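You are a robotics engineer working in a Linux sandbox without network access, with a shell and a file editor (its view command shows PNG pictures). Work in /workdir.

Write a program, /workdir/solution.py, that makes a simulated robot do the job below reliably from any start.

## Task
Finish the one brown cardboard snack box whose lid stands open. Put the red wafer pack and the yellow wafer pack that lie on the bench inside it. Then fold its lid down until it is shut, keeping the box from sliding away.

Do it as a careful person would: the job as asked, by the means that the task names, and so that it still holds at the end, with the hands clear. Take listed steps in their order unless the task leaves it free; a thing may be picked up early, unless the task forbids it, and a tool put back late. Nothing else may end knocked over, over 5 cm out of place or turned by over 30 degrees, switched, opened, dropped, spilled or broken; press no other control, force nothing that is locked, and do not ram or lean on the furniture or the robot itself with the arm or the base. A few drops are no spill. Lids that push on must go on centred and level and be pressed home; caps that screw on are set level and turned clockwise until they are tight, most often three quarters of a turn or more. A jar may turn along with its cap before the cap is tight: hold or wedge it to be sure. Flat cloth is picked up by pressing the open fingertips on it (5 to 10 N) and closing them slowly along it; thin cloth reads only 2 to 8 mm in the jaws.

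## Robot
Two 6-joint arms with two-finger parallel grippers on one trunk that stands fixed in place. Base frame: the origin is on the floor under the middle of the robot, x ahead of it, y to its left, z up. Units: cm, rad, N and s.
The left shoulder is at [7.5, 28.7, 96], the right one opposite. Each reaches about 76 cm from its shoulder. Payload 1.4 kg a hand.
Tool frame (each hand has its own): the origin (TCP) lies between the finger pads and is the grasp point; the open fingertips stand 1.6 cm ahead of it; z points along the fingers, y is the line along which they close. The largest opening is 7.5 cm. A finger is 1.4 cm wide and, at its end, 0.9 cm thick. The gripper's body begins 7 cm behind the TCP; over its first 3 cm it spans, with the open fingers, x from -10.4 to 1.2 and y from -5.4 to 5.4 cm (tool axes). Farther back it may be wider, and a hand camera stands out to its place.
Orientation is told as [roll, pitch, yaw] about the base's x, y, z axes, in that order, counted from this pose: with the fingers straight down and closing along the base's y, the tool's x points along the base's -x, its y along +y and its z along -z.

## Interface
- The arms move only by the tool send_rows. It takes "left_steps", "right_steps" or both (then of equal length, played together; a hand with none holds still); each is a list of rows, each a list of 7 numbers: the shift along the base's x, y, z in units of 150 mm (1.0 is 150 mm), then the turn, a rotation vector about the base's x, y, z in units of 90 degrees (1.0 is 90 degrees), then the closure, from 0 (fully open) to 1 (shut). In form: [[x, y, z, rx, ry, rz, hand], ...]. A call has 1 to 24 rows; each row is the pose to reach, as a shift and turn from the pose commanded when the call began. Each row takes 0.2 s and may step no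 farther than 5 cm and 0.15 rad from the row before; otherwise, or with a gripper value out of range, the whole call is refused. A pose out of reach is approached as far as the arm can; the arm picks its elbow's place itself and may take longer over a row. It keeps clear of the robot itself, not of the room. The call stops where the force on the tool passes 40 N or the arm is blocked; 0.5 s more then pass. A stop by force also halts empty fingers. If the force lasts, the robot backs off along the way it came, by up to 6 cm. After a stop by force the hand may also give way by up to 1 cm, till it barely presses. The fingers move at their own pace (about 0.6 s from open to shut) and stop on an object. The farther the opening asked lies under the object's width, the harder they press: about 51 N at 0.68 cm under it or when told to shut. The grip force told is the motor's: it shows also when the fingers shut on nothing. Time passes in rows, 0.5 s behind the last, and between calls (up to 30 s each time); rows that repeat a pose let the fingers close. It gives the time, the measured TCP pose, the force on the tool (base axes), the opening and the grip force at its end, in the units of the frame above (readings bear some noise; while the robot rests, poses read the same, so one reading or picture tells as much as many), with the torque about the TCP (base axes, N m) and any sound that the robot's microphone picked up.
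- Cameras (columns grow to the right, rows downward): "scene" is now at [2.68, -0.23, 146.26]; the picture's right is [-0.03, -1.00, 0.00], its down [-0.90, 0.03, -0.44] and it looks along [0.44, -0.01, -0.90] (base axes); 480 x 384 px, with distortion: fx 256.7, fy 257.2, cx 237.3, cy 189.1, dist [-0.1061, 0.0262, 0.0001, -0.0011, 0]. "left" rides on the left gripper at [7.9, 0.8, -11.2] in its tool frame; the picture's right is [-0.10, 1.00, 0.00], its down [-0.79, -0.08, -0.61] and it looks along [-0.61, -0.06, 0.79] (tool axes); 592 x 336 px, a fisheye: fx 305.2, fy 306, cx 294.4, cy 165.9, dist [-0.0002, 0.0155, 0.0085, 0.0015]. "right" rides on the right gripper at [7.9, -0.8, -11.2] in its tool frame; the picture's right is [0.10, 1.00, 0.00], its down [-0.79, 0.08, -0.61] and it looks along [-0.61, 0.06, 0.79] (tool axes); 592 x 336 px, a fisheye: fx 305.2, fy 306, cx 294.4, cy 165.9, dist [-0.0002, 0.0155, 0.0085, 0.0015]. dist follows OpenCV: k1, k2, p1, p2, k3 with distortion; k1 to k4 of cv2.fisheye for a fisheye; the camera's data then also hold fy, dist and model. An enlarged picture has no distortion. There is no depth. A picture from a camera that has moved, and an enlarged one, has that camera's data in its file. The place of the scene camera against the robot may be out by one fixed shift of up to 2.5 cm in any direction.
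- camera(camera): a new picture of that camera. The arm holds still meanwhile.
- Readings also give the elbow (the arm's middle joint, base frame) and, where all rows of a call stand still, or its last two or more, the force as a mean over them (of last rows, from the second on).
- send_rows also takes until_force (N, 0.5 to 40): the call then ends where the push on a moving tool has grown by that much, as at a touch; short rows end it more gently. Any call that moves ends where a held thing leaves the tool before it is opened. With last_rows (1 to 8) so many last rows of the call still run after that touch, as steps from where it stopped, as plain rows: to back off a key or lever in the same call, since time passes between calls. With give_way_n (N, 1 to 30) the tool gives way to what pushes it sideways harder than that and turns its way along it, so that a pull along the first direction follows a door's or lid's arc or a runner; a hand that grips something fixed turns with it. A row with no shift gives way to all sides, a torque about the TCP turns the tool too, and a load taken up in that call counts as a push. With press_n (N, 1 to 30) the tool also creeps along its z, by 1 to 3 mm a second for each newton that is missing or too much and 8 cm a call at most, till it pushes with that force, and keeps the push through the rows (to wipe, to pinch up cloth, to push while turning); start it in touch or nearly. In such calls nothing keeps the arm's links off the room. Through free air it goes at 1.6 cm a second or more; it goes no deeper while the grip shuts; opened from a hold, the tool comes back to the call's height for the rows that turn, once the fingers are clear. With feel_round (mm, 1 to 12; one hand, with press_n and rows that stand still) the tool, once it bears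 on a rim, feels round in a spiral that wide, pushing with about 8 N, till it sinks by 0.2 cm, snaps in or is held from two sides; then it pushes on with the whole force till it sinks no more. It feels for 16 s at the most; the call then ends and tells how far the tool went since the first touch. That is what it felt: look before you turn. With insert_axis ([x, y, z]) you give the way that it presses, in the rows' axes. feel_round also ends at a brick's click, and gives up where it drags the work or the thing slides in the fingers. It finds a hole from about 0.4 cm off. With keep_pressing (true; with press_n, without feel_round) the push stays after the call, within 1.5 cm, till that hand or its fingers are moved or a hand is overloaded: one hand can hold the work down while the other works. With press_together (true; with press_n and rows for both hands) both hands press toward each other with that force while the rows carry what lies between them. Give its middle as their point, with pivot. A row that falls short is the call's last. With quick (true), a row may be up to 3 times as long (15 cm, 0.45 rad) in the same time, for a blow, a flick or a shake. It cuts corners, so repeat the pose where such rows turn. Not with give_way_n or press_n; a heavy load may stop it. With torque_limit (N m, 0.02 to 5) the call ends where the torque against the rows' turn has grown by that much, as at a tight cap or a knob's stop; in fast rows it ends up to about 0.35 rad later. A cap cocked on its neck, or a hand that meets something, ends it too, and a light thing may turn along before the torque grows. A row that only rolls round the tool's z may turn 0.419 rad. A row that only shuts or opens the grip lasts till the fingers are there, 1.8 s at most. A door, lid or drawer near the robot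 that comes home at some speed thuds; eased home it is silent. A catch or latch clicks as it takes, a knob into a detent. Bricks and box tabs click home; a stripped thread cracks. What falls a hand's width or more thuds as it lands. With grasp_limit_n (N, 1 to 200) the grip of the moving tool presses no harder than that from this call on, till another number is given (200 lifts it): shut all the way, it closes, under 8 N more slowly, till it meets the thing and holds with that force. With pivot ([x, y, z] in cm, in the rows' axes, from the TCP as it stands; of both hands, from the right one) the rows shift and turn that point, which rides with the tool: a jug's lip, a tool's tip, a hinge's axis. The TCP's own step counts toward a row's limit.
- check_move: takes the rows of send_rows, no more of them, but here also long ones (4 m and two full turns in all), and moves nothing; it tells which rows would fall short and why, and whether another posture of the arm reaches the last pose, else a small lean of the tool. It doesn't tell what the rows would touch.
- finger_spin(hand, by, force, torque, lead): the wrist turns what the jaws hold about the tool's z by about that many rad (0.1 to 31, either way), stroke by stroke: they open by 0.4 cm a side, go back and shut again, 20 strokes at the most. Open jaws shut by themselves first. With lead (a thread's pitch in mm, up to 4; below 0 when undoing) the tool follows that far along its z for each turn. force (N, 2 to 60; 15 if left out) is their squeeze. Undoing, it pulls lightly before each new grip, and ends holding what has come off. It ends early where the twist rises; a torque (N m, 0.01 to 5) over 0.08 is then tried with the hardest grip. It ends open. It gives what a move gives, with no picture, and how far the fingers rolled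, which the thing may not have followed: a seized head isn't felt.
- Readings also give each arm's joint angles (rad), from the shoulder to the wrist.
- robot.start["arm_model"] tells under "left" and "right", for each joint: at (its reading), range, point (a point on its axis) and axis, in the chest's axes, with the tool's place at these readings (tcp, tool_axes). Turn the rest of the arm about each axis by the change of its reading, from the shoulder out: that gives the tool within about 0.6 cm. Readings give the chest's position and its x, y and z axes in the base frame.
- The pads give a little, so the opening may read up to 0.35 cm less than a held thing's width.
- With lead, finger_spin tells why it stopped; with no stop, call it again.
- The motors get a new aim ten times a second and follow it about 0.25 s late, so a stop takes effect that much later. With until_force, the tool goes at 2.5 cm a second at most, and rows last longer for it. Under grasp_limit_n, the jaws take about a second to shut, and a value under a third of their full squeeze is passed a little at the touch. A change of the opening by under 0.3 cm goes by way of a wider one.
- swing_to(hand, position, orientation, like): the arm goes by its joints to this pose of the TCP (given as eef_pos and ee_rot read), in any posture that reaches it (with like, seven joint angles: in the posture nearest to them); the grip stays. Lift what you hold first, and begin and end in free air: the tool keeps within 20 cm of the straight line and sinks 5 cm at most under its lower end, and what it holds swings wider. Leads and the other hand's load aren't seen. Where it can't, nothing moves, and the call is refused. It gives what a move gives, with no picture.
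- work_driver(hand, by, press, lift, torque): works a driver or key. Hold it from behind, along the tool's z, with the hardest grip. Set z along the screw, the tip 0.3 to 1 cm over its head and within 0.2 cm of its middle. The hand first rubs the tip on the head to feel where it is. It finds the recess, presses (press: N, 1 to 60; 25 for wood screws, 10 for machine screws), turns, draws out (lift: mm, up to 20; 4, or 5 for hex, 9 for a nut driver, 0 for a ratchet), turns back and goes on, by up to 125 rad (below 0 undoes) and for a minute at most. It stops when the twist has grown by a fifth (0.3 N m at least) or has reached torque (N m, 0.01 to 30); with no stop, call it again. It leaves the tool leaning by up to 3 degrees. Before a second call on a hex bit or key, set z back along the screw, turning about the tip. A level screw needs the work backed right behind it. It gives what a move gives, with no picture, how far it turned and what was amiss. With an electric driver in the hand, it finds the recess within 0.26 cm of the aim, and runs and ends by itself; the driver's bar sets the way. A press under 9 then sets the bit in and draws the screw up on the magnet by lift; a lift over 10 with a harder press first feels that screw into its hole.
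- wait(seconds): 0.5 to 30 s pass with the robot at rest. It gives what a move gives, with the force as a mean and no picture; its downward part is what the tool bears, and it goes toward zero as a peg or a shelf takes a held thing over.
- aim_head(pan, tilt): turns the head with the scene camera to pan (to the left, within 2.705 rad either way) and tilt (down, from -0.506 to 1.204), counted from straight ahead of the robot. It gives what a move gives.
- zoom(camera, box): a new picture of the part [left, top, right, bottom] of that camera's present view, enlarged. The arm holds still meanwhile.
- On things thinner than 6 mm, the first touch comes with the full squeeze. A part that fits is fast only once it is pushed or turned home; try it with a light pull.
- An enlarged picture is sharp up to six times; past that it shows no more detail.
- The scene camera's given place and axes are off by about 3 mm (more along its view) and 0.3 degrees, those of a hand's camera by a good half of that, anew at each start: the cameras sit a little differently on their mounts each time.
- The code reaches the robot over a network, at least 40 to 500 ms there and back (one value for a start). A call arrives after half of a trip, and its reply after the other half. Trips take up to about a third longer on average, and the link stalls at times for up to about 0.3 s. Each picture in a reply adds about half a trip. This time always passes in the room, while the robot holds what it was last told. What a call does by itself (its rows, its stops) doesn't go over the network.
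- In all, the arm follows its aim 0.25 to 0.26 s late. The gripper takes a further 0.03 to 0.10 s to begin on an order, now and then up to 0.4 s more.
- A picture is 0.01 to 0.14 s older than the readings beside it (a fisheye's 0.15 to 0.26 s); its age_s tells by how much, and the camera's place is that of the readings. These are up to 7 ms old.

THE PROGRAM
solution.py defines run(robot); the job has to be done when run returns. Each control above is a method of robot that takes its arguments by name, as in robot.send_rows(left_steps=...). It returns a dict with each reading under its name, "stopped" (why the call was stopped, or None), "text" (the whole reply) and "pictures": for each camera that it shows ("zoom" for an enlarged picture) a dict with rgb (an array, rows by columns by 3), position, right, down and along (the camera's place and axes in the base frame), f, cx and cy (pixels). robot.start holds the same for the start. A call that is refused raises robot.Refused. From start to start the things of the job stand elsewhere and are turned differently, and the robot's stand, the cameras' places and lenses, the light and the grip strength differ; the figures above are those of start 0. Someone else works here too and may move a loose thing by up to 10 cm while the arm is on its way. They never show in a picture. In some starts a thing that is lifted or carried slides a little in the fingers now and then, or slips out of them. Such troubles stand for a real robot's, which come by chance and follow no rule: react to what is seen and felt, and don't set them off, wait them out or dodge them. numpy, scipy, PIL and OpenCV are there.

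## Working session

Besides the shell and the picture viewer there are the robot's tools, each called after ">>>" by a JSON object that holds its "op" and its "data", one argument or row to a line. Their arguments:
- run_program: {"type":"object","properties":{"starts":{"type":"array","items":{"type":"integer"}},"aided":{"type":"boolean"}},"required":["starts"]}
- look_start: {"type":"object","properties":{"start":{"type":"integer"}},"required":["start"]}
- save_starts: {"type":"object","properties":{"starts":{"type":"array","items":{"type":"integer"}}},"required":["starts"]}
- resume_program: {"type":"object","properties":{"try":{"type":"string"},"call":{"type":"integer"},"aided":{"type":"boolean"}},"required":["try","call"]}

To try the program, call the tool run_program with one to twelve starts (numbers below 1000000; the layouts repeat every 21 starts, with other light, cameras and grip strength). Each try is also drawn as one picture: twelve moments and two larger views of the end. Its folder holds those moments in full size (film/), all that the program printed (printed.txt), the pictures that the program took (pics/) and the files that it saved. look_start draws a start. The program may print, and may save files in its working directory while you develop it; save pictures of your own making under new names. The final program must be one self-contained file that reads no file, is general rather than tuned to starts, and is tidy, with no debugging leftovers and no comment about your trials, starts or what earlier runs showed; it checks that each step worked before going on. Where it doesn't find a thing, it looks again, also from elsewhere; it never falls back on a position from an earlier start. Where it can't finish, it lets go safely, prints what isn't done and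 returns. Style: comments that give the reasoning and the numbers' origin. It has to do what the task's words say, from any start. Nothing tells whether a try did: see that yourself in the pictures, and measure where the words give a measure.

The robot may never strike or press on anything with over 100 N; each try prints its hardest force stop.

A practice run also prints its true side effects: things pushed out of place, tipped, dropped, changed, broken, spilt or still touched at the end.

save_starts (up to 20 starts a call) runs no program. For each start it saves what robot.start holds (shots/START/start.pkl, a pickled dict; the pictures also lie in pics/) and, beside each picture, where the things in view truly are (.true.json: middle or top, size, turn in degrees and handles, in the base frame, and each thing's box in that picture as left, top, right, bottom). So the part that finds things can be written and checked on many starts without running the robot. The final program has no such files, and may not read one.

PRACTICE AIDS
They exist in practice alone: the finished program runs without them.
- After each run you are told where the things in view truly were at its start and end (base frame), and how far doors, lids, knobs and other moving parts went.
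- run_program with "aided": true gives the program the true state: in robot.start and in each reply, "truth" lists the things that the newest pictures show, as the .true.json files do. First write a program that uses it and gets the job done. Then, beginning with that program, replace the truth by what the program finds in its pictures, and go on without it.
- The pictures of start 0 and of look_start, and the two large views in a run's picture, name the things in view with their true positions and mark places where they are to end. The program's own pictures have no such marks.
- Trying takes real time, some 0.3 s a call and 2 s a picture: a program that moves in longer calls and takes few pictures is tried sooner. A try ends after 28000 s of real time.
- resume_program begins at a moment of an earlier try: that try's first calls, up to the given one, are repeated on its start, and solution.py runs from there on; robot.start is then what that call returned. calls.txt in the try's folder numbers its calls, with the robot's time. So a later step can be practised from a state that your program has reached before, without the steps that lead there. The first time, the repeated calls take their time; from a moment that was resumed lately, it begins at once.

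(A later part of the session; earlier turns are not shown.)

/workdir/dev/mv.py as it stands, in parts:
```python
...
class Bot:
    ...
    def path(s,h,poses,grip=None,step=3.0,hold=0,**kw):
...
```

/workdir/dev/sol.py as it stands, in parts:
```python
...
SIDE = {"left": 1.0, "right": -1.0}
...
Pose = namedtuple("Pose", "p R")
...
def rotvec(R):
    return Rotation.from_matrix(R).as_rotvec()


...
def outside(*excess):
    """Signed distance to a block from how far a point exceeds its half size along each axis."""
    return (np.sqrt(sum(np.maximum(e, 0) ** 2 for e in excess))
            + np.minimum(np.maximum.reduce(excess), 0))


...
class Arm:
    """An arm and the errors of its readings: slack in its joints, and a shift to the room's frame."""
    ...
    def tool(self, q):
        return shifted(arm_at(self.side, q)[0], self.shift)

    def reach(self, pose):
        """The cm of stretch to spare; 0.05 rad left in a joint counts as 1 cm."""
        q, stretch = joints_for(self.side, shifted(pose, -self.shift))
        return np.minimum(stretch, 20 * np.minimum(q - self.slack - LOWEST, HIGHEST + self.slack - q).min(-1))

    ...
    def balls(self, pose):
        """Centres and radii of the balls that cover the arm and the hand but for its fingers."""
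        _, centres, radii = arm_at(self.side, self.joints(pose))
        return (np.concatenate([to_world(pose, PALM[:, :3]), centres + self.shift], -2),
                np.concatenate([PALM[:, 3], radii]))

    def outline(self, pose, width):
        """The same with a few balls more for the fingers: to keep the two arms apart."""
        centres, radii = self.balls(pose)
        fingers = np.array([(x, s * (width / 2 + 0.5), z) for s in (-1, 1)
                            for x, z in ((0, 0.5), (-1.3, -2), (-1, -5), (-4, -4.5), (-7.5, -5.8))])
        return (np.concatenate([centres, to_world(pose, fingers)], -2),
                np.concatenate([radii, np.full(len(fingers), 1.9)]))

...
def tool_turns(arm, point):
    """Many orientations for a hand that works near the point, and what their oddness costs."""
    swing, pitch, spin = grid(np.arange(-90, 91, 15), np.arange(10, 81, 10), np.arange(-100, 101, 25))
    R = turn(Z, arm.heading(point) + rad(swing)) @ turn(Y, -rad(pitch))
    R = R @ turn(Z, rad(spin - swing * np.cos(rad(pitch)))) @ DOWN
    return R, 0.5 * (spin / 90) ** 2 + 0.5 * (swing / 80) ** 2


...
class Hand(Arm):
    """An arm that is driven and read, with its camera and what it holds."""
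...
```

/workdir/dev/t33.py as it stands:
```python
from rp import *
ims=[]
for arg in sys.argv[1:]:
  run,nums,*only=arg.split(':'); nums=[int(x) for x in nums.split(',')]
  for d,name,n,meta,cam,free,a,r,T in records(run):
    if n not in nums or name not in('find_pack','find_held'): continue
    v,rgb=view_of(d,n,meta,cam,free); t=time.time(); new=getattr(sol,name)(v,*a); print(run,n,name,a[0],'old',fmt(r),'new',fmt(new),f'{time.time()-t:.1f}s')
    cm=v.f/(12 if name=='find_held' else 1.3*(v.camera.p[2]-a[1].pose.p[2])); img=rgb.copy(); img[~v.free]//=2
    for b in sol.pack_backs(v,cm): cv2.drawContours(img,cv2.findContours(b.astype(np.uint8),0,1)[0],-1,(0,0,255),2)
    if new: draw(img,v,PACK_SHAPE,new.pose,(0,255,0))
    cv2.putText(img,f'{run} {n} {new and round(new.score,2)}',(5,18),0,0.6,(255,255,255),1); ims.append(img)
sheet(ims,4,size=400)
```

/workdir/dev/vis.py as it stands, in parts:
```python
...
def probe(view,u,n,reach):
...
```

```bash
cd /workdir/dev; export OMP_NUM_THREADS=1 OPENBLAS_NUM_THREADS=1; sed -n 150,260p ../runs/039_start54/log.txt | grep -v "settle\|measure_box\|fit_nearby" | cut -c1-170; python3 t33.py 039_start54:49,52,68,123,157,160,164,180
```

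```text
         - find_pack v108 yellow -> Fit(1.03 n98 P([63.4 -2.  72.5] z[ 0. -0.  1.] y-175))  [0.4s]
       < visit_box  -> Fit(1.03 n98 P([63.4 -2.  72.5] z[ 0. -0.  1.] y-175))  [1.7s]
     < look_for  -> True  [1.7s]
   < put_in_box  -> True  [3.8s]
 > survey 
   - travel left P([ 23.5  47.3 100.4] z[-0.04 -0.02 -1.  ] y179) 4.00 -> None err [ 0.32 -0.07  0.43] 0.4 lead [0.  0.  0.4] w7.52 [0.1s]
   > find_packs 
     - find_pack v114 red -> Fit(0.95 n177 P([ 61.5 -14.5  72.8] z[-0.02  0.    1.  ] y-130))  [0.4s]
     surface 162 [ 52.   -54.    71.75] [77.   31.   71.75]
 > stow red
   - costs_of_sides red -> [0. 0. 0. 0.]  [0.0s]
   - direct_plan red [0. 0. 0. 0.] -> Plan(9.1 right G(1.8 P([ 59.2 -17.2  73.7] z[ 0.45  0.53 -0.72] y-130) roll 0 [-1.2  -1.44  4.64]) None)  [2.0s]
   - relay_plan red [0. 0. 0. 0.] 9.08 -> None  [0.5s]
   > fetch red right G(1.8 P([ 59.2 -17.2  73.7] z[ 0.45  0.53 -0.72] y-130) roll 0 [-1.2  -1.44  4.64])
     - travel right P([ 56.1 -21.   78.7] z[ 0.45  0.53 -0.72] y-130) -> None err [ 0.04 -0.    0.99] 0.8 lead [0.  0.  0.4] w6.14 [0.2s]
     - find_pack v117 red -> Fit(0.97 n141 P([ 61.5 -13.9  72.4] z[-0.01  0.02  1.  ] y-130))  [0.5s]
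     - find_pack v120 red -> Fit(0.95 n141 P([ 61.6 -13.8  72.5] z[-0.02  0.02  1.  ] y-130))  [0.2s]
     - find_pack v123 red -> None  [0.1s]
   ! fetch the red pack is not where it was
 ! stow the red pack is not where it was
 > survey 
   - travel right P([ 23.2 -44.1 100.5] z[-0.03  0.01 -1.  ] y180) 4.00 -> None err [0.4  0.04 0.28] 0.7 lead [0.  0.  0.4] w6.14 [0.1s]
   > find_packs 
     - find_pack v129 red -> Fit(0.95 n177 P([ 61.5 -14.5  72.8] z[-0.02  0.    1.  ] y-130))  [0.5s]
     surface 162 [ 52.   -54.    71.75] [77.   31.   71.75]
 > stow red
   - costs_of_sides red -> [0. 0. 0. 0.]  [0.0s]
   - direct_plan red [0. 0. 0. 0.] -> Plan(9.1 right G(1.8 P([ 59.2 -17.2  73.7] z[ 0.45  0.53 -0.72] y-130) roll 0 [-1.2  -1.44  4.64]) None)  [2.0s]
   - relay_plan red [0. 0. 0. 0.] 9.07 -> None  [0.5s]
   > fetch red right G(1.8 P([ 59.2 -17.2  73.7] z[ 0.45  0.53 -0.72] y-130) roll 0 [-1.2  -1.44  4.64])
     - travel right P([ 56.1 -21.   78.7] z[ 0.45  0.53 -0.72] y-130) -> None err [-0.07  0.02  0.88] 0.7 lead [0.  0.  0.4] w6.14 [0.2s]
     - find_pack v132 red -> Fit(0.97 n141 P([ 61.6 -13.9  72.4] z[-0.01  0.02  1.  ] y-130))  [0.6s]
     - find_pack v135 red -> Fit(0.96 n141 P([ 61.6 -13.8  72.5] z[-0.02  0.02  1.  ] y-130))  [0.1s]
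     - find_pack v137 red -> Fit(0.95 n141 P([ 61.6 -13.6  72.6] z[ 0.01 -0.03  1.  ] y-132))  [0.2s]
     - work_jaws right -> None 3.96 [0.0s]
        T pack [59.4, -16.8, 75.5] -131.0 179 box [63.7, -1.4, 71.1] -175.0 pack [62.5, -3.3, 72.1] -176.0 0 lid 118.6 
     - find_held v142 red P([-2.1  0.   2.9] z[-0.69  0.01 -0.72] y0) -> Fit(0.98 n112 P([-2.  -0.   4.7] z[-0.82  0.02 -0.58] y-3))  [0.8s]
     - sight_load right v142 -> None P([-2.  -0.   4.7] z[-0.82  0.02 -0.58] y-3) w3.96 [0.8s]
   < fetch  -> True  [3.0s]
   > put_in_box right [0. 0. 0. 0.]
     carry: highest 14.9 length 49 least x 49
     - travel right P([60.5  2.  86.4] z[ 0.56  0.2  -0.8 ] y167) -> None err [-0.08 -0.04  0.71] 0.6 lead [0.  0.  0.4] w3.96 [6.2s]
        T pack [63.1, 0.4, 85.2] -178.0 161 box [63.7, -1.4, 71.1] -175.0 pack [62.5, -3.3, 72.1] -176.0 0 lid 118.6 
     - find_held v146 red P([-2.  -0.   4.7] z[-0.82  0.02 -0.58] y-3) -> Fit(1.04 n112 P([-2.   0.   4.7] z[-0.82  0.02 -0.57] y-3))  [0.0s]
     - sight_load right v146 -> None P([-2.   0.   4.7] z[-0.82  0.02 -0.57] y-3) w3.96 [0.1s]
     - align right P([64.3  0.3 71.7] z[-0.01  0.01  1.  ] y-175) P([64.2 -0.  71.8] z[0. 0. 1.] y-175) -> None shift [1.13 0.89 0.46] slack [ 2.24 -0.29  0.55] [0.0s]
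     release Rel(5.7 P([60.5  2.  79.7] z[ 0.56  0.2  -0.8 ] y167) [ 0.  -2.9  0. ]) pack at P([64.7  2.6 77.1] z[ 0.35 -0.25  0.9 ] y-175) bench 71.75
     > let_go right Rel(5.7 P([60.5  2.  79.7] z[ 0.56  0.2  -0.8 ] y167) [ 0.  -2.9  0. ])
          T pack [62.8, 1.2, 72.1] -175.0 180 box [63.7, -1.4, 71.1] -175.0 pack [62.5, -3.3, 72.1] -176.0 0 lid 118.7 
       - work_jaws right 4.90 -> None 4.94 [0.0s]
     > look_for right red
       > visit_box right red
         - travel right P([56.5  0.3 93.7] z[ 0.41  0.02 -0.91] y101) -> None err [-0.03  0.04 -0.69] 1.1 lead [0.  0.  0.4] w7.49 [0.2s]
         - align right P([64.  -0.4 71.8] z[ 0.01 -0.01  1.  ] y-175) P([64.2 -0.  71.8] z[0. 0. 1.] y-175) -> None shift [0.84 1.69 0.27] slack [1.89 0.52 0.09] [0.0s]
         - find_pack v157 red -> None  [0.1s]
         - travel right P([55.6 -0.4 94.6] z[ 0.59  0.02 -0.81] y-178) -> None err [-0.05  0.02 -0.41] 1.0 lead [0.  0.  0.4] w7.49 [0.1s]
         - align right P([64.5  0.1 71.8] z[-0.01  0.01  1.  ] y-175) P([64.2 -0.  71.8] z[0. 0. 1.] y-175) -> None shift [1.07 1.05 0.38] slack [ 2.25 -0.43  0.33] [0.0s
         - find_pack v160 red -> None  [0.1s]
         - travel right P([56.9 -3.7 94.8] z[ 0.25  0.32 -0.91] y-47) -> None err [ 0.07  0.08 -0.3 ] 0.7 lead [0.  0.  0.4] w7.49 [0.1s]
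         - align right P([64.   0.4 71.3] z[-0.01 -0.01  1.  ] y-175) P([64.2 -0.  71.8] z[0. 0. 1.] y-175) -> None shift [1.72 1.17 1.1 ] slack [ 3.08 -0.04  0.17] [0.0s
         - find_pack v164 red -> None  [5.3s]
     < look_for  -> False  [9.1s]
   ! put_in_box the red pack is not to be seen in the box
 ! stow the red pack is not to be seen in the box
 > survey 
   - travel right P([ 23.7 -44.  101.3] z[-0.04  0.03 -1.  ] y180) 4.00 -> None err [ 0.25 -0.1   0.31] 0.3 lead [0.  0.  0.4] w7.49 [0.4s]
   > find_packs 
     surface 175 [ 52.   -54.    71.75] [77.   31.   71.75]
 > stow red
   > look_for left red
     > visit_box left red
       - travel left P([55.2 -0.2 89. ] z[ 0.52 -0.27 -0.81] y71) -> None err [-0.31  0.16  0.87] 0.8 lead [0.  0.  0.4] w7.52 [0.2s]
       - align left P([64.3  0.2 71.8] z[ 0. -0.  1.] y-175) P([64.2 -0.1 71.8] z[0. 0. 1.] y-175) -> None shift [1.08 1.6  0.06] slack [ 2.13  0.43 -0.97] [0.0s]
       - find_pack v180 red -> None  [0.1s]
       - travel left P([57.6  3.9 88.2] z[ 0.52 -0.27 -0.81] y-161) -> None err [-0.14 -0.06  0.78] 0.8 lead [0.  0.  0.4] w7.52 [0.1s]
       - align left P([64.2 -0.2 71.7] z[-0.    0.01  1.  ] y-175) P([64.2 -0.1 71.8] z[0. 0. 1.] y-175) -> None shift [1.11 1.43 0.27] slack [ 2.42  0.72 -1.16] [0.0s]
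       - find_pack v183 red -> None  [0.1s]
       - travel left P([56.5  3.9 94.6] z[ 0.52 -0.27 -0.81] y153) -> None err [0.03 0.13 0.17] 0.6 lead [0.  0.  0.4] w7.52 [0.1s]
       - align left P([64.  -0.1 71.8] z[ 0.   -0.01  1.  ] y-175) P([64.2 -0.1 71.8] z[0. 0. 1.] y-175) -> None shift [1.09 1.82 0.14] slack [ 2.08  0.56 -0.71] [0.0s]
       - find_pack v186 red -> None  [0.1s]
   < look_for  -> False  [3.7s]
   - travel left P([ 23.3  47.5 100.3] z[-0.03 -0.01 -1.  ] y179) 4.00 -> None err [0.13 0.01 0.29] 0.2 lead [0.  0.  0.4] w7.52 [0.1s]
   > look_for right red
     > visit_box right red
       - travel right P([56.5  0.3 93.7] z[ 0.41  0.02 -0.91] y101) -> None err [-0.3  -0.02  0.67] 0.6 lead [0.  0.  0.4] w7.49 [0.2s]
039_start54 49 find_pack red old Fit(0.91 n141 P([ 61.6 -13.7  72.5] z[-0.02  0.02  1.  ] y50)) new Fit(0.91 n141 P([ 61.6 -13.7  72.5] z[-0.02  0.02  1.  ] y50)) 11.4s
039_start54 52 find_pack red old None new None 0.1s
039_start54 68 find_pack red old None new None 0.1s
039_start54 123 find_pack red old None new None 0.1s
039_start54 157 find_pack red old None new None 0.1s
039_start54 160 find_pack red old None new None 0.1s
039_start54 164 find_pack red old None new None 6.4s
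039_start54 180 find_pack red old None new None 0.1s
```

View /tmp/m.png

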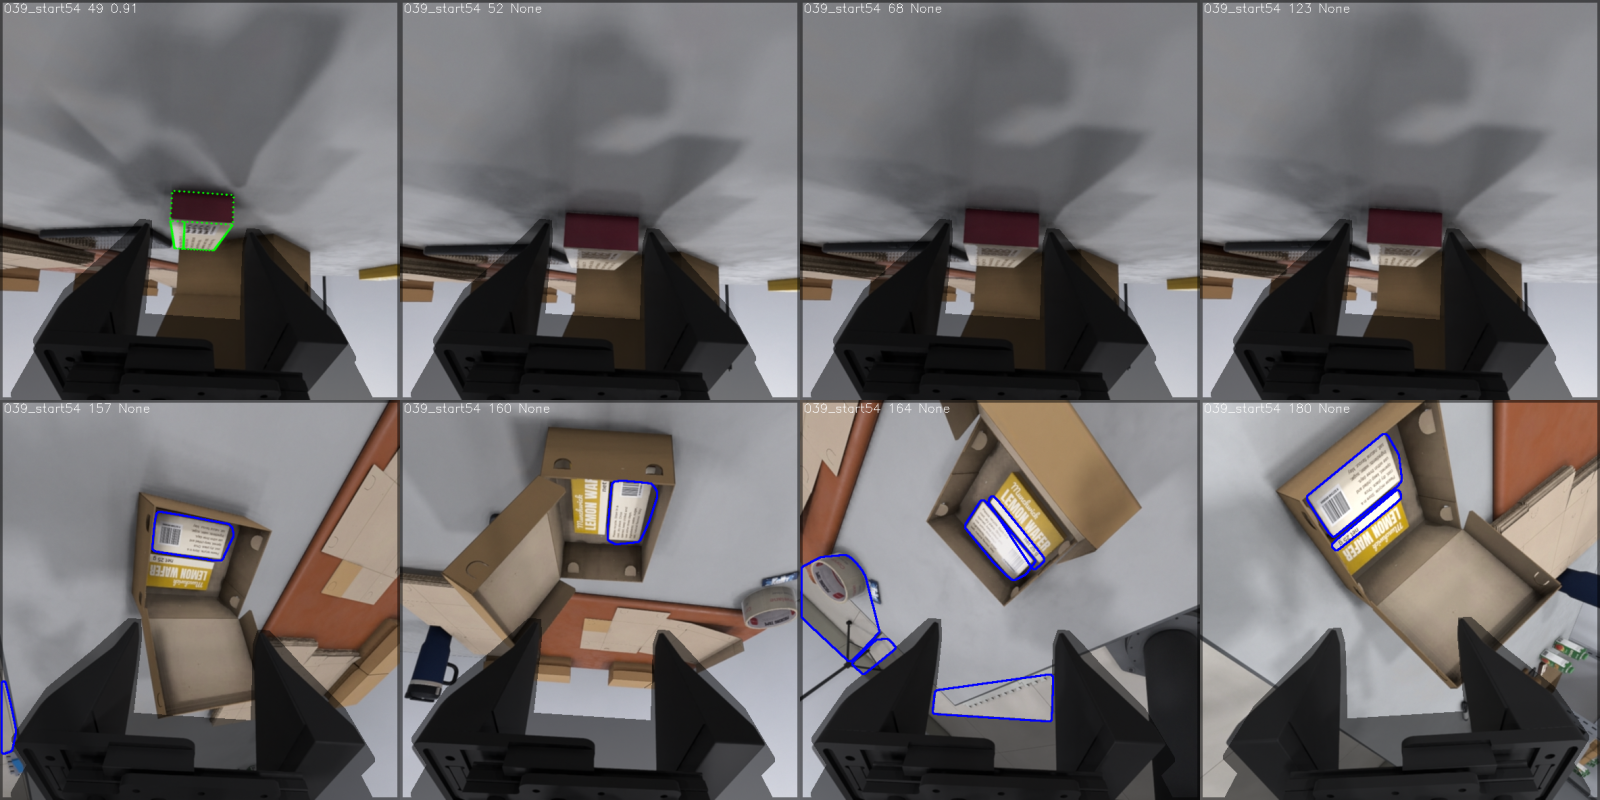

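```bash
cd /workdir/dev; grep -n "body" ../runs/039_start44/moves.txt | cut -c1-600 | head -3; grep -l "robot's body" ../runs/*/moves.txt; cat stub.py; grep -n "check_move" *.py | grep -v "^sol" | head
```

```text
70:134 left 2 [-0.06 -0.01 -0.01 -0.   -0.01  0.01  1.  ] [31.13 -9.6  79.86] [ 1.22  0.66  0.    2.2  -0.6   1.97 -1.06] [ 1.22  0.66  2.2  -0.6   1.96 -1.05] [0.9, -1.1, 1.6] ["left hand out of reach, approached as far as the arm can: row 1 (row 1: the arm would meet the robot's body; short by 0.3 cm and 0.0 rad)"]
74:141 left 19 [-0.87 -2.08 -0.48 -0.04 -0.36 -0.53  1.  ] [31.11 -9.04 79.73] [ 1.22  0.65  0.    2.21 -0.59  1.98 -1.04] [ 1.22  0.65  2.21 -0.58  1.97 -1.04] [1.2, 0.5, 3.1] ["left hand out of reach, approached as far as the arm can: row 17 (row 17: the arm would meet the robot's body; short by 0.4 cm and 0.017 rad)"]
78:148 left 17 [-0.87 -2.09 -0.49 -0.04 -0.36 -0.52  1.  ] [30.96 -8.84 79.68] [ 1.21  0.64  0.    2.21 -0.57  1.95 -1.05] [ 1.21  0.64  2.21 -0.57  1.95 -1.05] [-0.3, 0.0, 1.2] ["left hand out of reach, approached as far as the arm can: row 15 (row 15: the arm would meet the robot's body; short by 0.6 cm and 0.035 rad)"]
../runs/021_start25/moves.txt
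../runs/039_start44/moves.txt
import sys; sys.path.insert(0,'/workdir/dev')
from wrap import run
```

```bash
cd /workdir/dev; grep -n "body" ../runs/021_start25/moves.txt | cut -c1-400 | head -3
cat > probe.py <<'E'
import sys; sys.path.insert(0,'/workdir/dev')
import numpy as np, pickle, sol
from sol import *
def run(robot):
    rng=np.random.default_rng(1); out=[]
    for side in ('left','right'):
        h=Hand(robot,side); s=SIDE[side]
        n=0
        while n<(330 if side=='left' else 170):
            p=np.array([rng.uniform(18,44),s*rng.uniform(-25,22),rng.uniform(74,102)])
            R,_=tool_turns(h,p); R=R[rng.integers(len(R))]
            pose=Pose(p,R)
            if h.reach(pose)<1: continue
            c,r=h.balls(pose); 
            if np.hypot(c[:,0],c[:,1]).min()>27: continue
            n+=1
            row=[*((p-h.command.p)/15).tolist(),*(rotvec(R@h.command.R.T)/(np.pi/2)).tolist(),1.0]
            try: t=robot.check_move(**{side+'_steps':[row]})['text']
            except robot.Refused as e: t='REFUSED '+str(e)
            out.append((side,p,R,t))
    pickle.dump(out,open('probe.pkl','wb'))
    for o in out[:4]: print(o[3])
E
cp probe.py ../solution.py
```

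```text
83:149 left 24 [-0.01 -0.02  0.11 -0.05 -0.02 -0.02  0.17] [20.17 15.99 85.42] [ 0.94 -0.55  0.    2.78  0.5   2.    1.28] [ 0.94 -0.55  2.78  0.5   2.    1.28] [2.8, -2.2, 1.1] ["left hand out of reach, approached as far as the arm can: row 2 (row 2: the arm would meet the robot's body; short by 3.9 cm and 0.017 rad)"]
85:153 left 5 [ 0.21  0.03 -0.23 -0.    0.   -0.01  0.17] [23.8  17.09 82.07] [ 0.73 -0.35  0.    2.86  0.14  1.93  1.07] [ 0.73 -0.35  2.86  0.14  1.93  1.07] [-0.9, -1.6, 2.4] ["left hand out of reach, approached as far as the arm can: row 3 (row 3: the arm would meet the robot's body; short by 0.6 cm and 0.0 rad)"]
86:154 left 3 [ 0.13 -0.02 -0.05  0.02 -0.01  0.02  0.17] [23.8  17.09 82.06] [ 0.73 -0.35  0.    2.86  0.14  1.93  1.07] [ 0.73 -0.35  2.86  0.13  1.93  1.07] [-1.4, -2.1, 1.5] ["left hand out of reach, approached as far as the arm can: row 1 (row 1: the arm would meet the robot's body; short by 1.0 cm and 0.017 rad)"]
```

>>> {"op": "run_program", "data": {
  "starts": [44]
}}

```text
start 44: the program ran to its end; ended at 31 s after 500 calls; force stops 0; side effects: none; picture: runs/040_start44/film.png
truly, at the start (base frame, cm): wafer pack middle [43.5, -27.8, 72.0], turned -46.0 degrees; snack box top [43.9, -7.9, 71.1], turned -118.0 degrees; wafer pack middle [56.1, 13.7, 72.0], turned 107.0 degrees; lid middle [51.3, -11.8, 83.8], turned to 117.3 degrees (shut 0.0, open 115.0); snack box middle [43.9, -7.9, 74.2], turned -118.0 degrees
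truly, at the end (base frame, cm): wafer pack middle [43.5, -27.8, 72.0], turned -46.0 degrees; snack box top [43.9, -7.9, 71.1], turned -118.0 degrees; wafer pack middle [56.1, 13.7, 72.0], turned 107.0 degrees; lid middle [51.3, -11.8, 83.8], turned to 117.3 degrees (shut 0.0, open 115.0); snack box middle [43.9, -7.9, 74.2], turned -118.0 degrees
truly, parts that move: lid turns from 0 (shut) to 115 (open) degrees: 117.3 at the start, 117.3 to 117.3 on the way, 117.3 at the end
left hand would fall short: row 1 (row 1: the arm would meet the robot's body; short by 7.3 cm and 0.332 rad; another posture of the arm reaches the last pose)
left hand would fall short: row 1 (row 1: the arm would meet the other arm; short by 18.5 cm and 1.745 rad; no clear posture reaches the last pose from here; it does with the tool turned by [0.175, 0.14, 0.122] rad about the base axes)
left hand would fall short: row 1 (row 1: the arm would meet the other arm; short by 5.3 cm and 0.436 rad; no clear posture reaches the last pose from here; it does with the tool turned by [-0.035, 0.175, -0.192] rad about the base axes)
left hand would fall short: row 1 (row 1: the arm would meet the other arm; short by 4.6 cm and 0.14 rad; no clear posture reaches the last pose from here; it does with the tool turned by [-0.227, -0.122, 0.035] rad about the base axes)
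```

```bash
cd /workdir/dev; cp stub.py ../solution.py; cat > t45.py <<'E'
import pickle,numpy as np,re
from sol import *
from collections import Counter
import matplotlib; matplotlib.use('Agg'); import matplotlib.pyplot as plt
E
python3 -c "import matplotlib" 2>&1; cat > t45.py <<'E'
import pickle,numpy as np,re,cv2
from sol import *
from collections import Counter
D=pickle.load(open('../runs/040_start44/probe.pkl','rb'))
def kind(t):
    if 'fall short' not in t: return 'ok'
    m=re.search(r'row 1: ([^;]*);',t); return m[1] if m else t[:60]
print(Counter((d[0],kind(d[3])) for d in D))
img=np.full((700,1400,3),255,np.uint8)
for side,p,R,t in D:
    k=kind(t); a=Arm(side); c,r=a.balls(Pose(p,R))
    if k=='ok':
        for cc,rr in zip(c,r):
            if cc[0]-rr<16: 
                cv2.circle(img,(int(350-cc[1]*10),int(500-cc[0]*10)),int(rr*10),(0,160,0),-1)
                if abs(cc[1])<12: cv2.circle(img,(int(900+cc[0]*10),int(1300-cc[2]*10)),int(rr*10),(0,160,0),-1)
for v in range(-30,31,10):
    cv2.line(img,(350-v*10,0),(350-v*10,700),(0,0,0),1); cv2.line(img,(0,500-v*10),(700,500-v*10),(0,0,0),1); cv2.putText(img,str(v),(350-v*10,690),0,0.5,(0,0,255)); cv2.putText(img,str(v),(0,500-v*10),0,0.5,(0,0,255))
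    cv2.line(img,(900+max(v,-10)*10,0),(900+max(v,-10)*10,700),(0,0,0),1); cv2.putText(img,str(v),(900+v*10,690),0,0.5,(0,0,255))
for z in range(60,130,10): cv2.line(img,(750,1300-z*10),(1400,1300-z*10),(0,0,0),1); cv2.putText(img,str(z),(750,1300-z*10),0,0.5,(0,0,255))
cv2.imwrite('/tmp/m.png',img)
for side,p,R,t in D:
    if 'body' in t:
        a=Arm(side); c,r=a.balls(Pose(p,R)); d=np.hypot(c[:,0],c[:,1])-r; i=d.argmin(); m=re.search(r'short by ([\d.]+) cm and ([\d.]+)',t)
        if float(m[1])<1.5: print(side,np.round(p),i,np.round(c[i],1),round(d[i],1),m[1],m[2], round((c[:,0]-r)[np.abs(c[:,1])<25].min(),1))
E
python3 t45.py
```

```text
Traceback (most recent call last):
  File "<string>", line 1, in <module>
    import matplotlib
ModuleNotFoundError: No module named 'matplotlib'
Counter({('left', 'ok'): 167, ('left', 'the arm would meet the other arm'): 110, ('right', 'the arm would meet the other arm'): 110, ('right', 'ok'): 49, ('left', "the arm would meet the robot's body"): 47, ('right', "the arm would meet the robot's body"): 8, ('left', 'joint 4 at its end (1 is at the shoulder)'): 4, ('right', 'joint 4 at its end (1 is at the shoulder)'): 3, ('left', 'joint 6 at its end (1 is at the shoulder)'): 2})
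left [22.  9. 82.] 39 [10.5 17.2 86.2] 17.9 1.4 0.052 8.3
left [21. 10. 84.] 5 [20.5 12.5 94.6] 22.5 1.2 0.105 14.6
left [26. 12. 76.] 39 [17.2 16.1 86.2] 21.3 0.5 0.0 11.8
left [ 23. -10.  90.] 40 [10.8  0.2 95.2] 6.5 0.5 0.052 3.8
left [19.  4. 83.] 39 [15.6  6.2 96.8] 14.6 1.1 0.035 9.4
left [26. -0. 81.] 0 [17.4  4.7 88.5] 16.5 1.1 0.157 7.1
left [21. -1. 76.] 39 [11.2 -1.8 86.4] 9.1 1.1 0.017 9.0
right [31.  3. 91.] 43 [ 14.9  -4.6 100.2] 11.3 1.3 0.087 4.9
right [ 21. -16.  82.] 46 [ 17.3 -17.  112.6] 20.0 0.6 0.017 7.9
```

View /tmp/m.png

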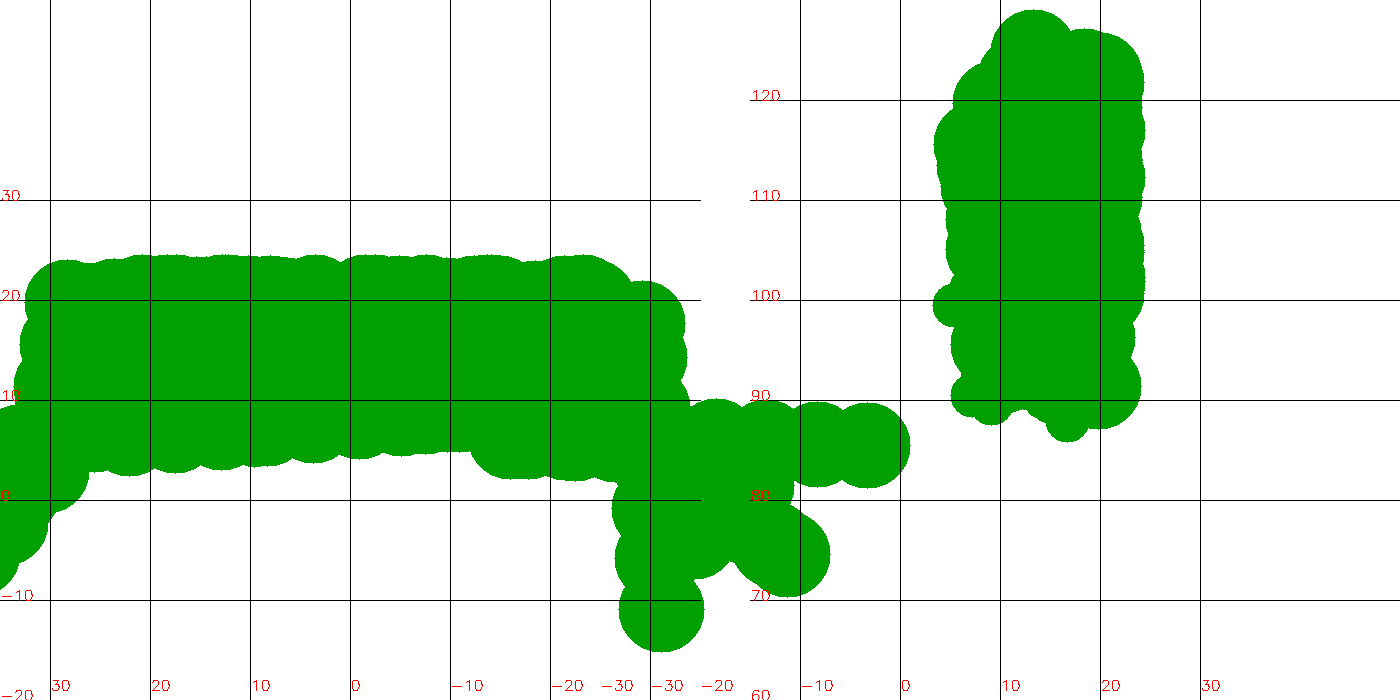

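```bash
cd /workdir/dev; cat > t46.py <<'E'
import pickle,numpy as np,re,cv2
from sol import *
D=pickle.load(open('../runs/040_start44/probe.pkl','rb'))
S=[]
for side,p,R,t in D:
    if 'fall short' not in t or 'body' in t:
        a=Arm(side); c,r=a.outline(Pose(p,R),0); m=re.search(r'short by ([\d.]+) cm and ([\d.]+)',t)
        S.append((c,r,'body' in t,m and float(m[1]),p,t))
for q in ([1.22,0.66,2.2,-0.6,1.96,-1.05],[1.21,0.64,2.21,-0.57,1.95,-1.05],[0.94,-0.55,2.78,0.5,2.,1.28],[0.73,-0.35,2.86,0.14,1.93,1.07]):
    a=Arm('left'); P=a.tool(np.array(q)); c,r=a.outline(P,0); S.append((c,r,None,0,P.p,''))
C=np.array([s[0] for s in S]); r=S[0][1]; bad=np.array([s[2] is True for s in S]); ok=np.array([s[2] is False for s in S])
res=[]
for X0 in np.arange(10,28,0.5):
  for Z0 in np.arange(78,94,0.5):
    d=(outside(C[...,0]-X0,C[...,2]-Z0)-r).min(1)
    res.append(((d[ok]<0).sum()+(d[bad]>0).sum(),X0,Z0,(d[ok]<0).sum(),(d[bad]>0).sum(),np.round(d[-4:],1)))
res.sort(key=lambda x:x[0])
for x in res[:14]: print(x)
_,X0,Z0,*_=res[0]; d=(outside(C[...,0]-X0,C[...,2]-Z0)-r)
for s,dd in zip(S,d):
    if (s[2] is True and dd.min()>0) or (s[2] is False and dd.min()<0.3) or s[2] is None: i=dd.argmin(); print(s[2],s[3],np.round(s[4]),i,np.round(s[0][i],1),round(dd.min(),1),s[5][-60:])
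E
python3 t46.py
```

```text
(np.int64(10), np.float64(18.0), np.float64(85.0), np.int64(2), np.int64(8), array([-0.5, -0.3,  0.4,  0.6]))
(np.int64(10), np.float64(19.0), np.float64(85.0), np.int64(6), np.int64(4), array([-1.5, -1.3, -0.6,  0.6]))
(np.int64(11), np.float64(18.0), np.float64(85.5), np.int64(3), np.int64(8), array([-0.5, -0.3,  0.4,  0.1]))
(np.int64(11), np.float64(18.5), np.float64(85.0), np.int64(5), np.int64(6), array([-1. , -0.8, -0.1,  0.6]))
(np.int64(12), np.float64(17.5), np.float64(85.0), np.int64(2), np.int64(10), array([0. , 0.2, 0.9, 0.6]))
(np.int64(12), np.float64(17.5), np.float64(85.5), np.int64(3), np.int64(9), array([0. , 0.2, 0.9, 0.1]))
(np.int64(12), np.float64(18.0), np.float64(84.5), np.int64(2), np.int64(10), array([-0.5, -0.3,  0.4,  1.1]))
(np.int64(12), np.float64(18.5), np.float64(84.5), np.int64(3), np.int64(9), array([-1. , -0.8, -0.1,  1.1]))
(np.int64(12), np.float64(19.0), np.float64(84.0), np.int64(3), np.int64(9), array([-1.5, -1.3, -0.3,  1.6]))
(np.int64(12), np.float64(19.0), np.float64(84.5), np.int64(5), np.int64(7), array([-1.5, -1.3, -0.5,  1.1]))
(np.int64(12), np.float64(19.0), np.float64(85.5), np.int64(9), np.int64(3), array([-1.5, -1.3, -0.6,  0.1]))
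(np.int64(13), np.float64(17.0), np.float64(87.5), np.int64(7), np.int64(6), array([-1.1, -0.7,  0.8, -1.9]))
(np.int64(13), np.float64(17.5), np.float64(86.0), np.int64(4), np.int64(9), array([ 0. ,  0.2,  0.9, -0.4]))
(np.int64(13), np.float64(17.5), np.float64(87.0), np.int64(9), np.int64(4), array([-0.9, -0.5,  0.6, -1.4]))
False None [28. -3. 78.] 39 [19.1  7.2 84.4] -1.1 every row is in reach
False None [29.  7. 78.] 0 [19.5 10.3 85.8] 0.2 every row is in reach
True 2.5 [20. 20. 95.] 50 [20.8 20.1 94.5] 8.0 ol turned by [-0.035, 0.489, 0.175] rad about the base axes)
True 3.1 [21. -7. 83.] 51 [20.2 -5.7 85.3] 0.4 ol turned by [0.105, 0.384, -0.332] rad about the base axes)
True 2.7 [21. -6. 78.] 50 [20.  -6.7 77.8] 0.1 l turned by [-0.087, 0.401, -0.314] rad about the base axes)
False None [24. 11. 78.] 29 [19.6 14.  85.7] 0.2 every row is in reach
True 2.6 [21. -2. 84.] 51 [20.3 -2.2 86.2] 0.7 ol turned by [0.035, 0.419, -0.297] rad about the base axes)
True 1.5 [22. 21. 90.] 39 [ 7.9 22.8 89. ] 1.8 tool turned by [0.105, 0.14, 0.192] rad about the base axes)
True 0.5 [ 23. -10.  90.] 39 [20.8  4.1 86.7] 1.1 ool turned by [0.14, 0.157, -0.157] rad about the base axes)
True 1.1 [26. -0. 81.] 54 [19.6  1.2 87.7] 1.2 tool turned by [0.244, 0.07, -0.07] rad about the base axes)
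False None [20.  6. 77.] 55 [19.4  6.9 77.7] -0.5 every row is in reach
False None [ 24. -18.  91.] 39 [ 10.1 -17.2  87.2] 0.0 every row is in reach
True 0.6 [ 21. -16.  82.] 55 [ 20.7 -16.   81.8] 0.8 l turned by [-0.175, 0.192, -0.052] rad about the base axes)
None 0 [ 31. -10.  80.] 0 [ 19.  -11.7  83. ] -0.5 
None 0 [31. -9. 80.] 0 [ 19.2 -11.2  83.2] -0.3 
None 0 [20. 16. 85.] 55 [20.3 16.3 84.9] 0.4 
None 0 [24. 17. 82.] 39 [10.6 13.8 87.8] 0.6 
```

```bash
cd /workdir/dev; export OMP_NUM_THREADS=1 OPENBLAS_NUM_THREADS=1; grep -c "out of reach" ../runs/0[23]*/moves.txt | grep -v ":0"; grep -n "find_held\|T pack\|SCEN\|!" ../runs/039_start44/log.txt | sed -n 1,32p | cut -c1-190; grep -n "find_held" ../runs/039_start47/log.txt | cut -c1-190;  python3 t33.py 039_start44:104,106 039_start47:$(grep find_held ../runs/039_start47/log.txt | sed 's/.*find_held v0*\([0-9]*\).*/\1/' | paste -sd,) >/dev/null
```

```text
../runs/021_start25/moves.txt:39
../runs/033_start77/moves.txt:1
../runs/034_start56/moves.txt:1
../runs/039_start44/moves.txt:9
2:      T pack [43.5, -27.8, 72.0] -46.0 0 box [43.9, -7.9, 71.1] -118.0 pack [56.1, 13.7, 72.0] 107.0 0 lid 117.3 
28:        T pack [44.0, -27.4, 72.0] -45.0 1 box [43.9, -7.9, 71.1] -118.0 pack [56.1, 13.7, 72.0] 107.0 0 lid 117.3 
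30:        T pack [43.2, -27.3, 74.2] -46.0 0 box [43.9, -7.9, 71.1] -118.0 pack [56.1, 13.7, 72.0] 107.0 0 lid 117.3 
31:     - find_held v031 red P([ 1.  -0.   0.8] z[-0.36  0.04 -0.93] y180) -> Fit(1.02 n122 P([ 1.7 -0.1  2.2] z[-0.34  0.02 -0.94] y179))  [0.1s]
37:        T pack [44.4, -5.7, 82.3] -28.0 9 box [43.9, -7.9, 71.1] -118.0 pack [56.1, 13.7, 72.0] 107.0 0 lid 117.3 
38:     - find_held v035 red P([ 1.7 -0.1  2.2] z[-0.34  0.02 -0.94] y179) -> Fit(1.06 n122 P([ 1.7 -0.1  2.3] z[-0.33  0.02 -0.94] y179))  [0.0s]
46:          T pack [44.6, -5.7, 72.1] -28.0 0 box [43.9, -7.9, 71.1] -118.0 pack [56.1, 13.7, 72.0] 107.0 0 lid 117.5 
84:        T pack [44.6, -5.7, 72.1] -28.0 0 box [43.9, -7.9, 71.1] -118.0 pack [56.2, 13.7, 72.0] 107.0 0 lid 117.5 
86:        T pack [44.6, -5.7, 72.1] -28.0 0 box [43.9, -7.9, 71.1] -118.0 pack [55.5, 13.9, 75.4] 107.0 1 lid 117.5 
87:     - find_held v073 yellow P([ 0.3 -0.   1.3] z[-0.34  0.   -0.94] y0) -> Fit(1.04 n111 P([ 0.4 -0.2  1.3] z[-0.34  0.01 -0.94] y0))  [0.1s]
92:     SCENARIO {'slip': 0.53, 'nth': 2} pack at [43.17  1.94 84.98]
93:        T pack [44.6, -5.7, 72.1] -28.0 0 box [43.9, -7.9, 71.1] -118.0 pack [48.6, 4.4, 72.0] 151.0 180 lid 117.7 
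96:     ! travel test slip
97:   ! put_in_box test slip
98: ! stow test slip
127:        T pack [44.6, -5.7, 72.1] -28.0 0 box [43.9, -7.9, 71.1] -118.0 pack [48.6, 4.2, 72.0] 151.0 180 lid 117.7 
129:        T pack [44.6, -5.7, 72.1] -28.0 0 box [43.9, -7.9, 71.1] -118.0 pack [47.9, 4.5, 75.5] 151.0 178 lid 117.7 
130:     - find_held v104 yellow P([0.5 0.  1.3] z[-0.46 -0.14 -0.88] y-180) -> Fit(0.76 n111 P([ 2.8 -0.1  3.9] z[-0.96 -0.06 -0.26] y177))  [1.7s]
136:        T pack [42.9, -10.8, 72.1] -27.0 0 box [42.2, -13.1, 71.1] -116.0 pack [41.9, -9.4, 84.6] 153.0 145 lid 120.4 
137:     - find_held v106 yellow P([ 2.8 -0.1  3.9] z[-0.96 -0.06 -0.26] y177) -> Fit(0.83 n111 P([ 2.8 -0.1  3.9] z[-0.96 -0.06 -0.26] y177))  [2.0s]
139:     ! watch_box the box is not where it was
140:   ! put_in_box the box is not where it was
141: ! stow the box is not where it was
150:      T pack [42.9, -10.8, 72.1] -27.0 0 box [42.2, -13.1, 71.1] -116.0 pack [48.1, 4.1, 77.5] 151.0 180 lid 120.4 
162:        T pack [42.9, -10.8, 72.1] -27.0 0 box [42.2, -13.1, 71.1] -116.0 pack [40.0, -14.7, 85.6] 156.0 143 lid 120.4 
163:     - find_held v116 yellow P([ 2.8 -0.1  3.9] z[-0.96 -0.06 -0.26] y177) -> Fit(0.80 n111 P([ 2.8 -0.1  4.2] z[-0.96 -0.06 -0.26] y177))  [2.1s]
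171:          T pack [42.9, -10.8, 72.1] -27.0 0 box [42.2, -13.1, 71.1] -117.0 pack [41.6, -15.3, 72.1] 156.0 180 lid 120.3 
197:     ! settle the left arm was stopped (out of reach)
198:   ! approach the left arm was stopped (out of reach)
199: ! fold_lid the left arm was stopped (out of reach)
212:     ! travel the left arm was stopped (out of reach)
213:   ! approach the left arm was stopped (out of reach)
31:     - find_held v026 red P([0.4 0.  1.5] z[-0.46 -0.17 -0.87] y180) -> Fit(1.06 n111 P([0.4 0.1 1.6] z[-0.47 -0.18 -0.87] y-180))  [0.1s]
72:     - find_held v062 red P([-1.5  0.   1.5] z[-0.32  0.01 -0.95] y0) -> Fit(0.87 n104 P([-1.6  0.   1.7] z[-0.32  0.   -0.95] y0))  [4.1s]
79:     - find_held v065 red P([-1.6  0.   1.7] z[-0.32  0.   -0.95] y0) -> Fit(0.82 n101 P([-1.4 -0.1  2.1] z[-0.4   0.04 -0.91] y2))  [3.0s]
87:     - find_held v068 red P([-1.4 -0.1  2.1] z[-0.4   0.04 -0.91] y2) -> None  [2.0s]
135:     - find_held v105 yellow P([-0.3  0.   1. ] z[-0.58 -0.01 -0.82] y-0) -> Fit(1.11 n89 P([-0.4  0.1  0.9] z[-0.57 -0.   -0.82] y1))  [0.0s]
142:     - find_held v107 yellow P([-0.4  0.1  0.9] z[-0.57 -0.   -0.82] y1) -> Fit(1.00 n103 P([0.2 0.1 1.7] z[-0.53  0.01 -0.85] y0))  [0.1s]
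149:     - find_held v110 yellow P([0.2 0.1 1.7] z[-0.53  0.01 -0.85] y0) -> Fit(1.06 n103 P([0.2 0.1 1.7] z[-0.53  0.01 -0.85] y0))  [0.1s]
```

View /tmp/m.png

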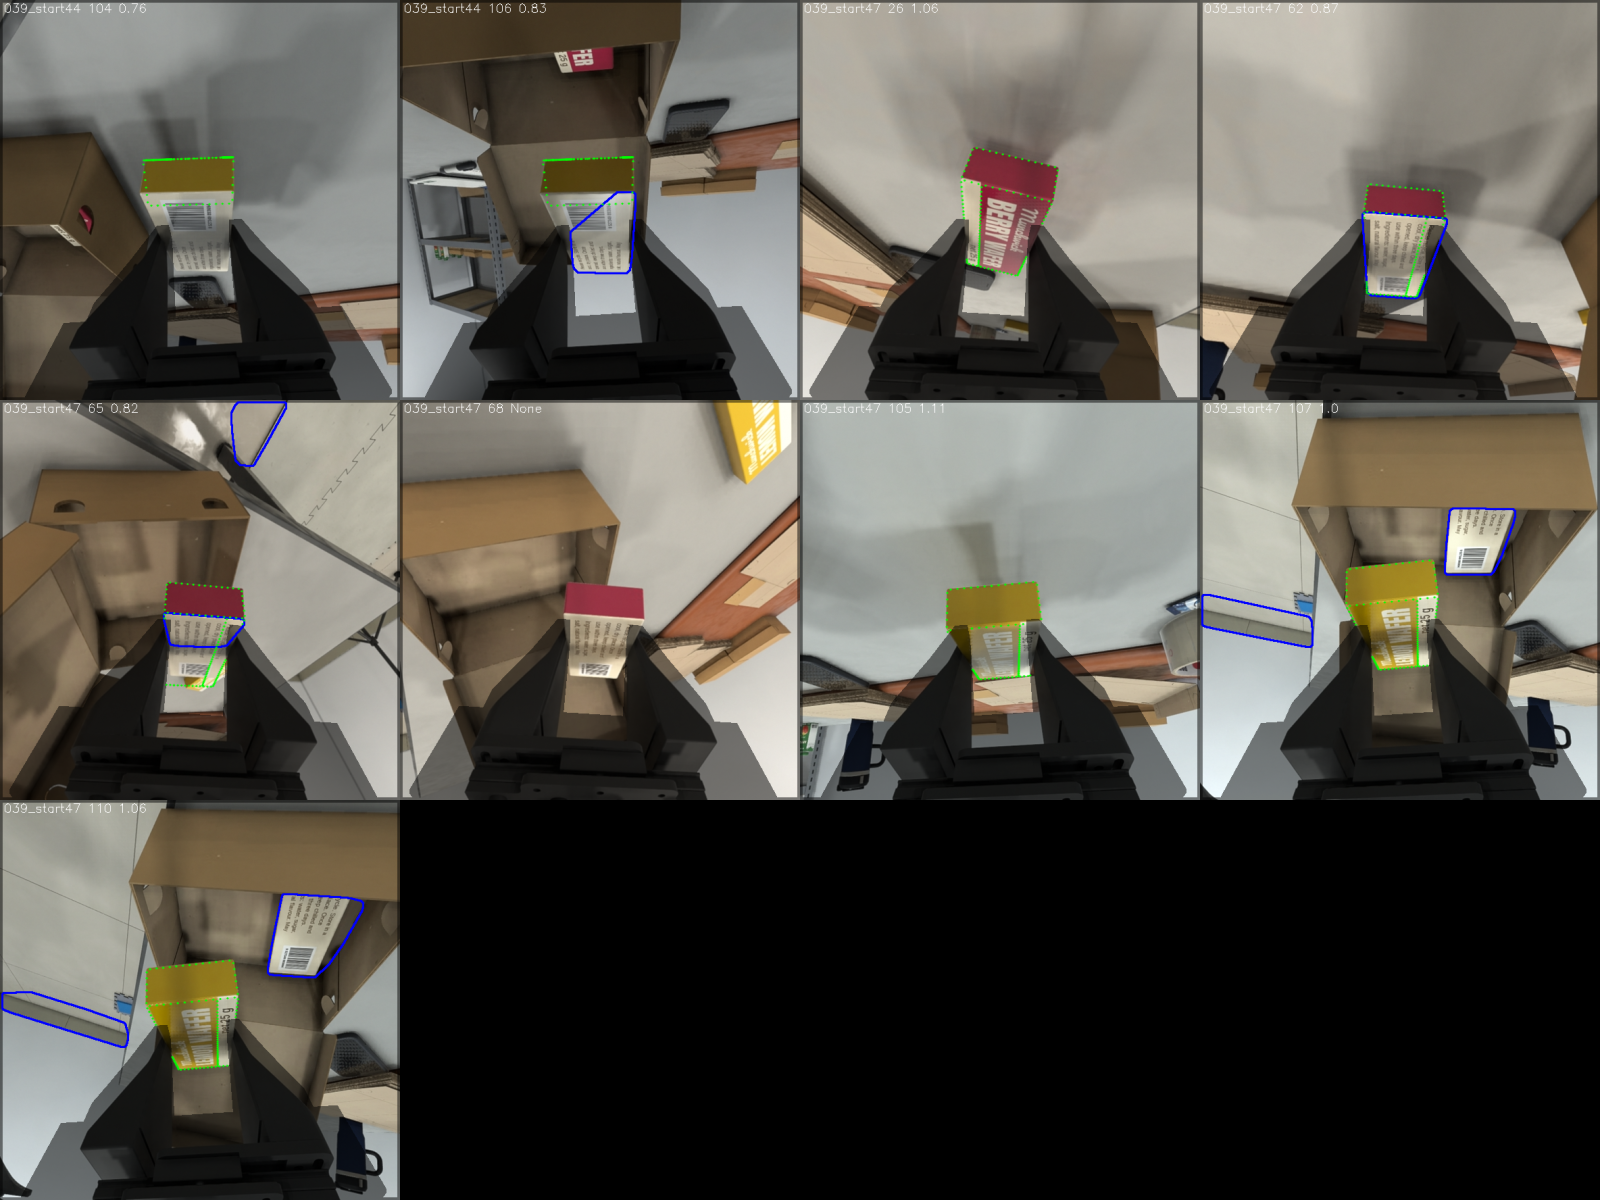

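```bash
cd /workdir/dev; export OMP_NUM_THREADS=1 OPENBLAS_NUM_THREADS=1; cat t44.py | head -30; grep -h "find_held" ../runs/0[23][0-9]*/log.txt | python3 -c "
import sys,re,numpy as np
for l in sys.stdin:
    m=re.search(r'find_held (v\d+) (\w+) P\(\[(.*?)\] z\[(.*?)\].*Fit\(([\d.]+) n\d+ P\(\[(.*?)\] z\[(.*?)\]',l)
    if not m: continue
    f=lambda s:np.array(s.split(),float)
    d=np.linalg.norm(f(m[3])-f(m[6])); a=np.degrees(np.arccos(min(1,abs(f(m[4])@f(m[7]))/np.linalg.norm(f(m[4]))/np.linalg.norm(f(m[7])))))
    if d>1.2 or a>12: print(m[5],round(d,1),round(a),end=' | ')
"; grep "out of reach" ../runs/033_start77/moves.txt ../runs/034_start56/moves.txt | cut -c1-420
```

```text
from rp import *
import multiprocessing as mp,os
def one(run):
    out=[]
    for d,name,n,meta,cam,free,a,r,T in records(run):
        if name!='find_held' or not os.path.exists(f'{d}/v{n:03d}.png'): continue
        v,rgb=view_of(d,n,meta,cam,free); colour,expected=a
        blobs=pack_blobs(v,colour,12.0,expected)
        if not blobs: out.append((os.path.basename(run),n,0,0,0,0,0,0,0)); continue
        blob=max(blobs,key=lambda b:overlap(v,b,stack([expected]))[0])
        f=fit_pack(v,blob,expected,(0.5,0.15,0.5,0.08,0.1,0.08)); ov=overlap(v,blob,stack([f.pose]))[0]; edge=(f.score/max(ov,1e-6)-0.5)/0.75
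        e2=ov2=dist=ang=0
        if r:
            dist,ang=difference(like(r.pose,f.pose),f.pose); ov2=overlap(v,blob,stack([r.pose]))[0]; e2=fit_edges(v,PACK_SHAPE,r.pose,(0.5,0.15,0.5,0.08,0.1,0.08),(2,)).score
        out.append((os.path.basename(run),n,f.score,edge,ov,dist,np.degrees(ang),e2,ov2))
    return out
if __name__=='__main__':
    runs=[r for r in sorted(glob.glob('/workdir/runs/0[23]*')) if os.path.exists(r+'/rec.pkl') and os.path.basename(r)>'024']
    with mp.Pool(2) as pool: R=sum(pool.map(one,runs,1),[])
    print(len(R)); A=np.array([r[2:] for r in R]); same=(A[:,3]<0.5)&(A[:,4]<5)
    print('same: edge',np.round(np.percentile(A[same,1],[0,2,10,50]),2),'overlap',np.round(np.percentile(A[same,2],[0,2,10,50]),2))
    for r,s in zip(R,same):
        if not s: print(r[0],r[1],'unmoved score %.2f edge %.2f ov %.2f | dist %.1f ang %.0f edge %.2f ov %.2f'%r[2:])
1.04 1.8 9 | 1.07 4.2 28 | 0.99 1.6 10 | 1.01 2.6 26 | 0.62 2.4 9 | 0.92 2.3 10 | 0.89 0.7 19 | 1.03 0.9 19 | 0.88 1.0 26 | 1.02 1.6 2 | 0.76 3.5 47 | 0.98 1.8 11 | 1.02 0.9 12 | ../runs/033_start77/moves.txt:139 right 6 [0.   0.   0.   0.   0.   0.   0.35] [53.85  0.45 76.75] [0.57 1.04 0.   1.17 0.4  1.68 0.37] [0.57 1.04 1.17 0.4  1.69 0.37] [-1.5, -0.4, -0.2] ["right hand out of reach, approached as far as the arm can: row 1 (row 1: the arm can't take that pose from this posture; short by 0.0 cm and 0.052 rad)"]
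../runs/034_start56/moves.txt:72 left 6 [0.   0.   0.   0.   0.   0.   0.35] [52.7   1.05 76.69] [0.76 1.15 0.   1.08 0.57 2.49 1.01] [0.76 1.15 1.08 0.57 2.49 1.01] [0.0, -0.3, -0.1] ["left hand out of reach, approached as far as the arm can: row 1 (row 1: the arm can't take that pose from this posture; short by 0.0 cm and 0.07 rad)"]
```

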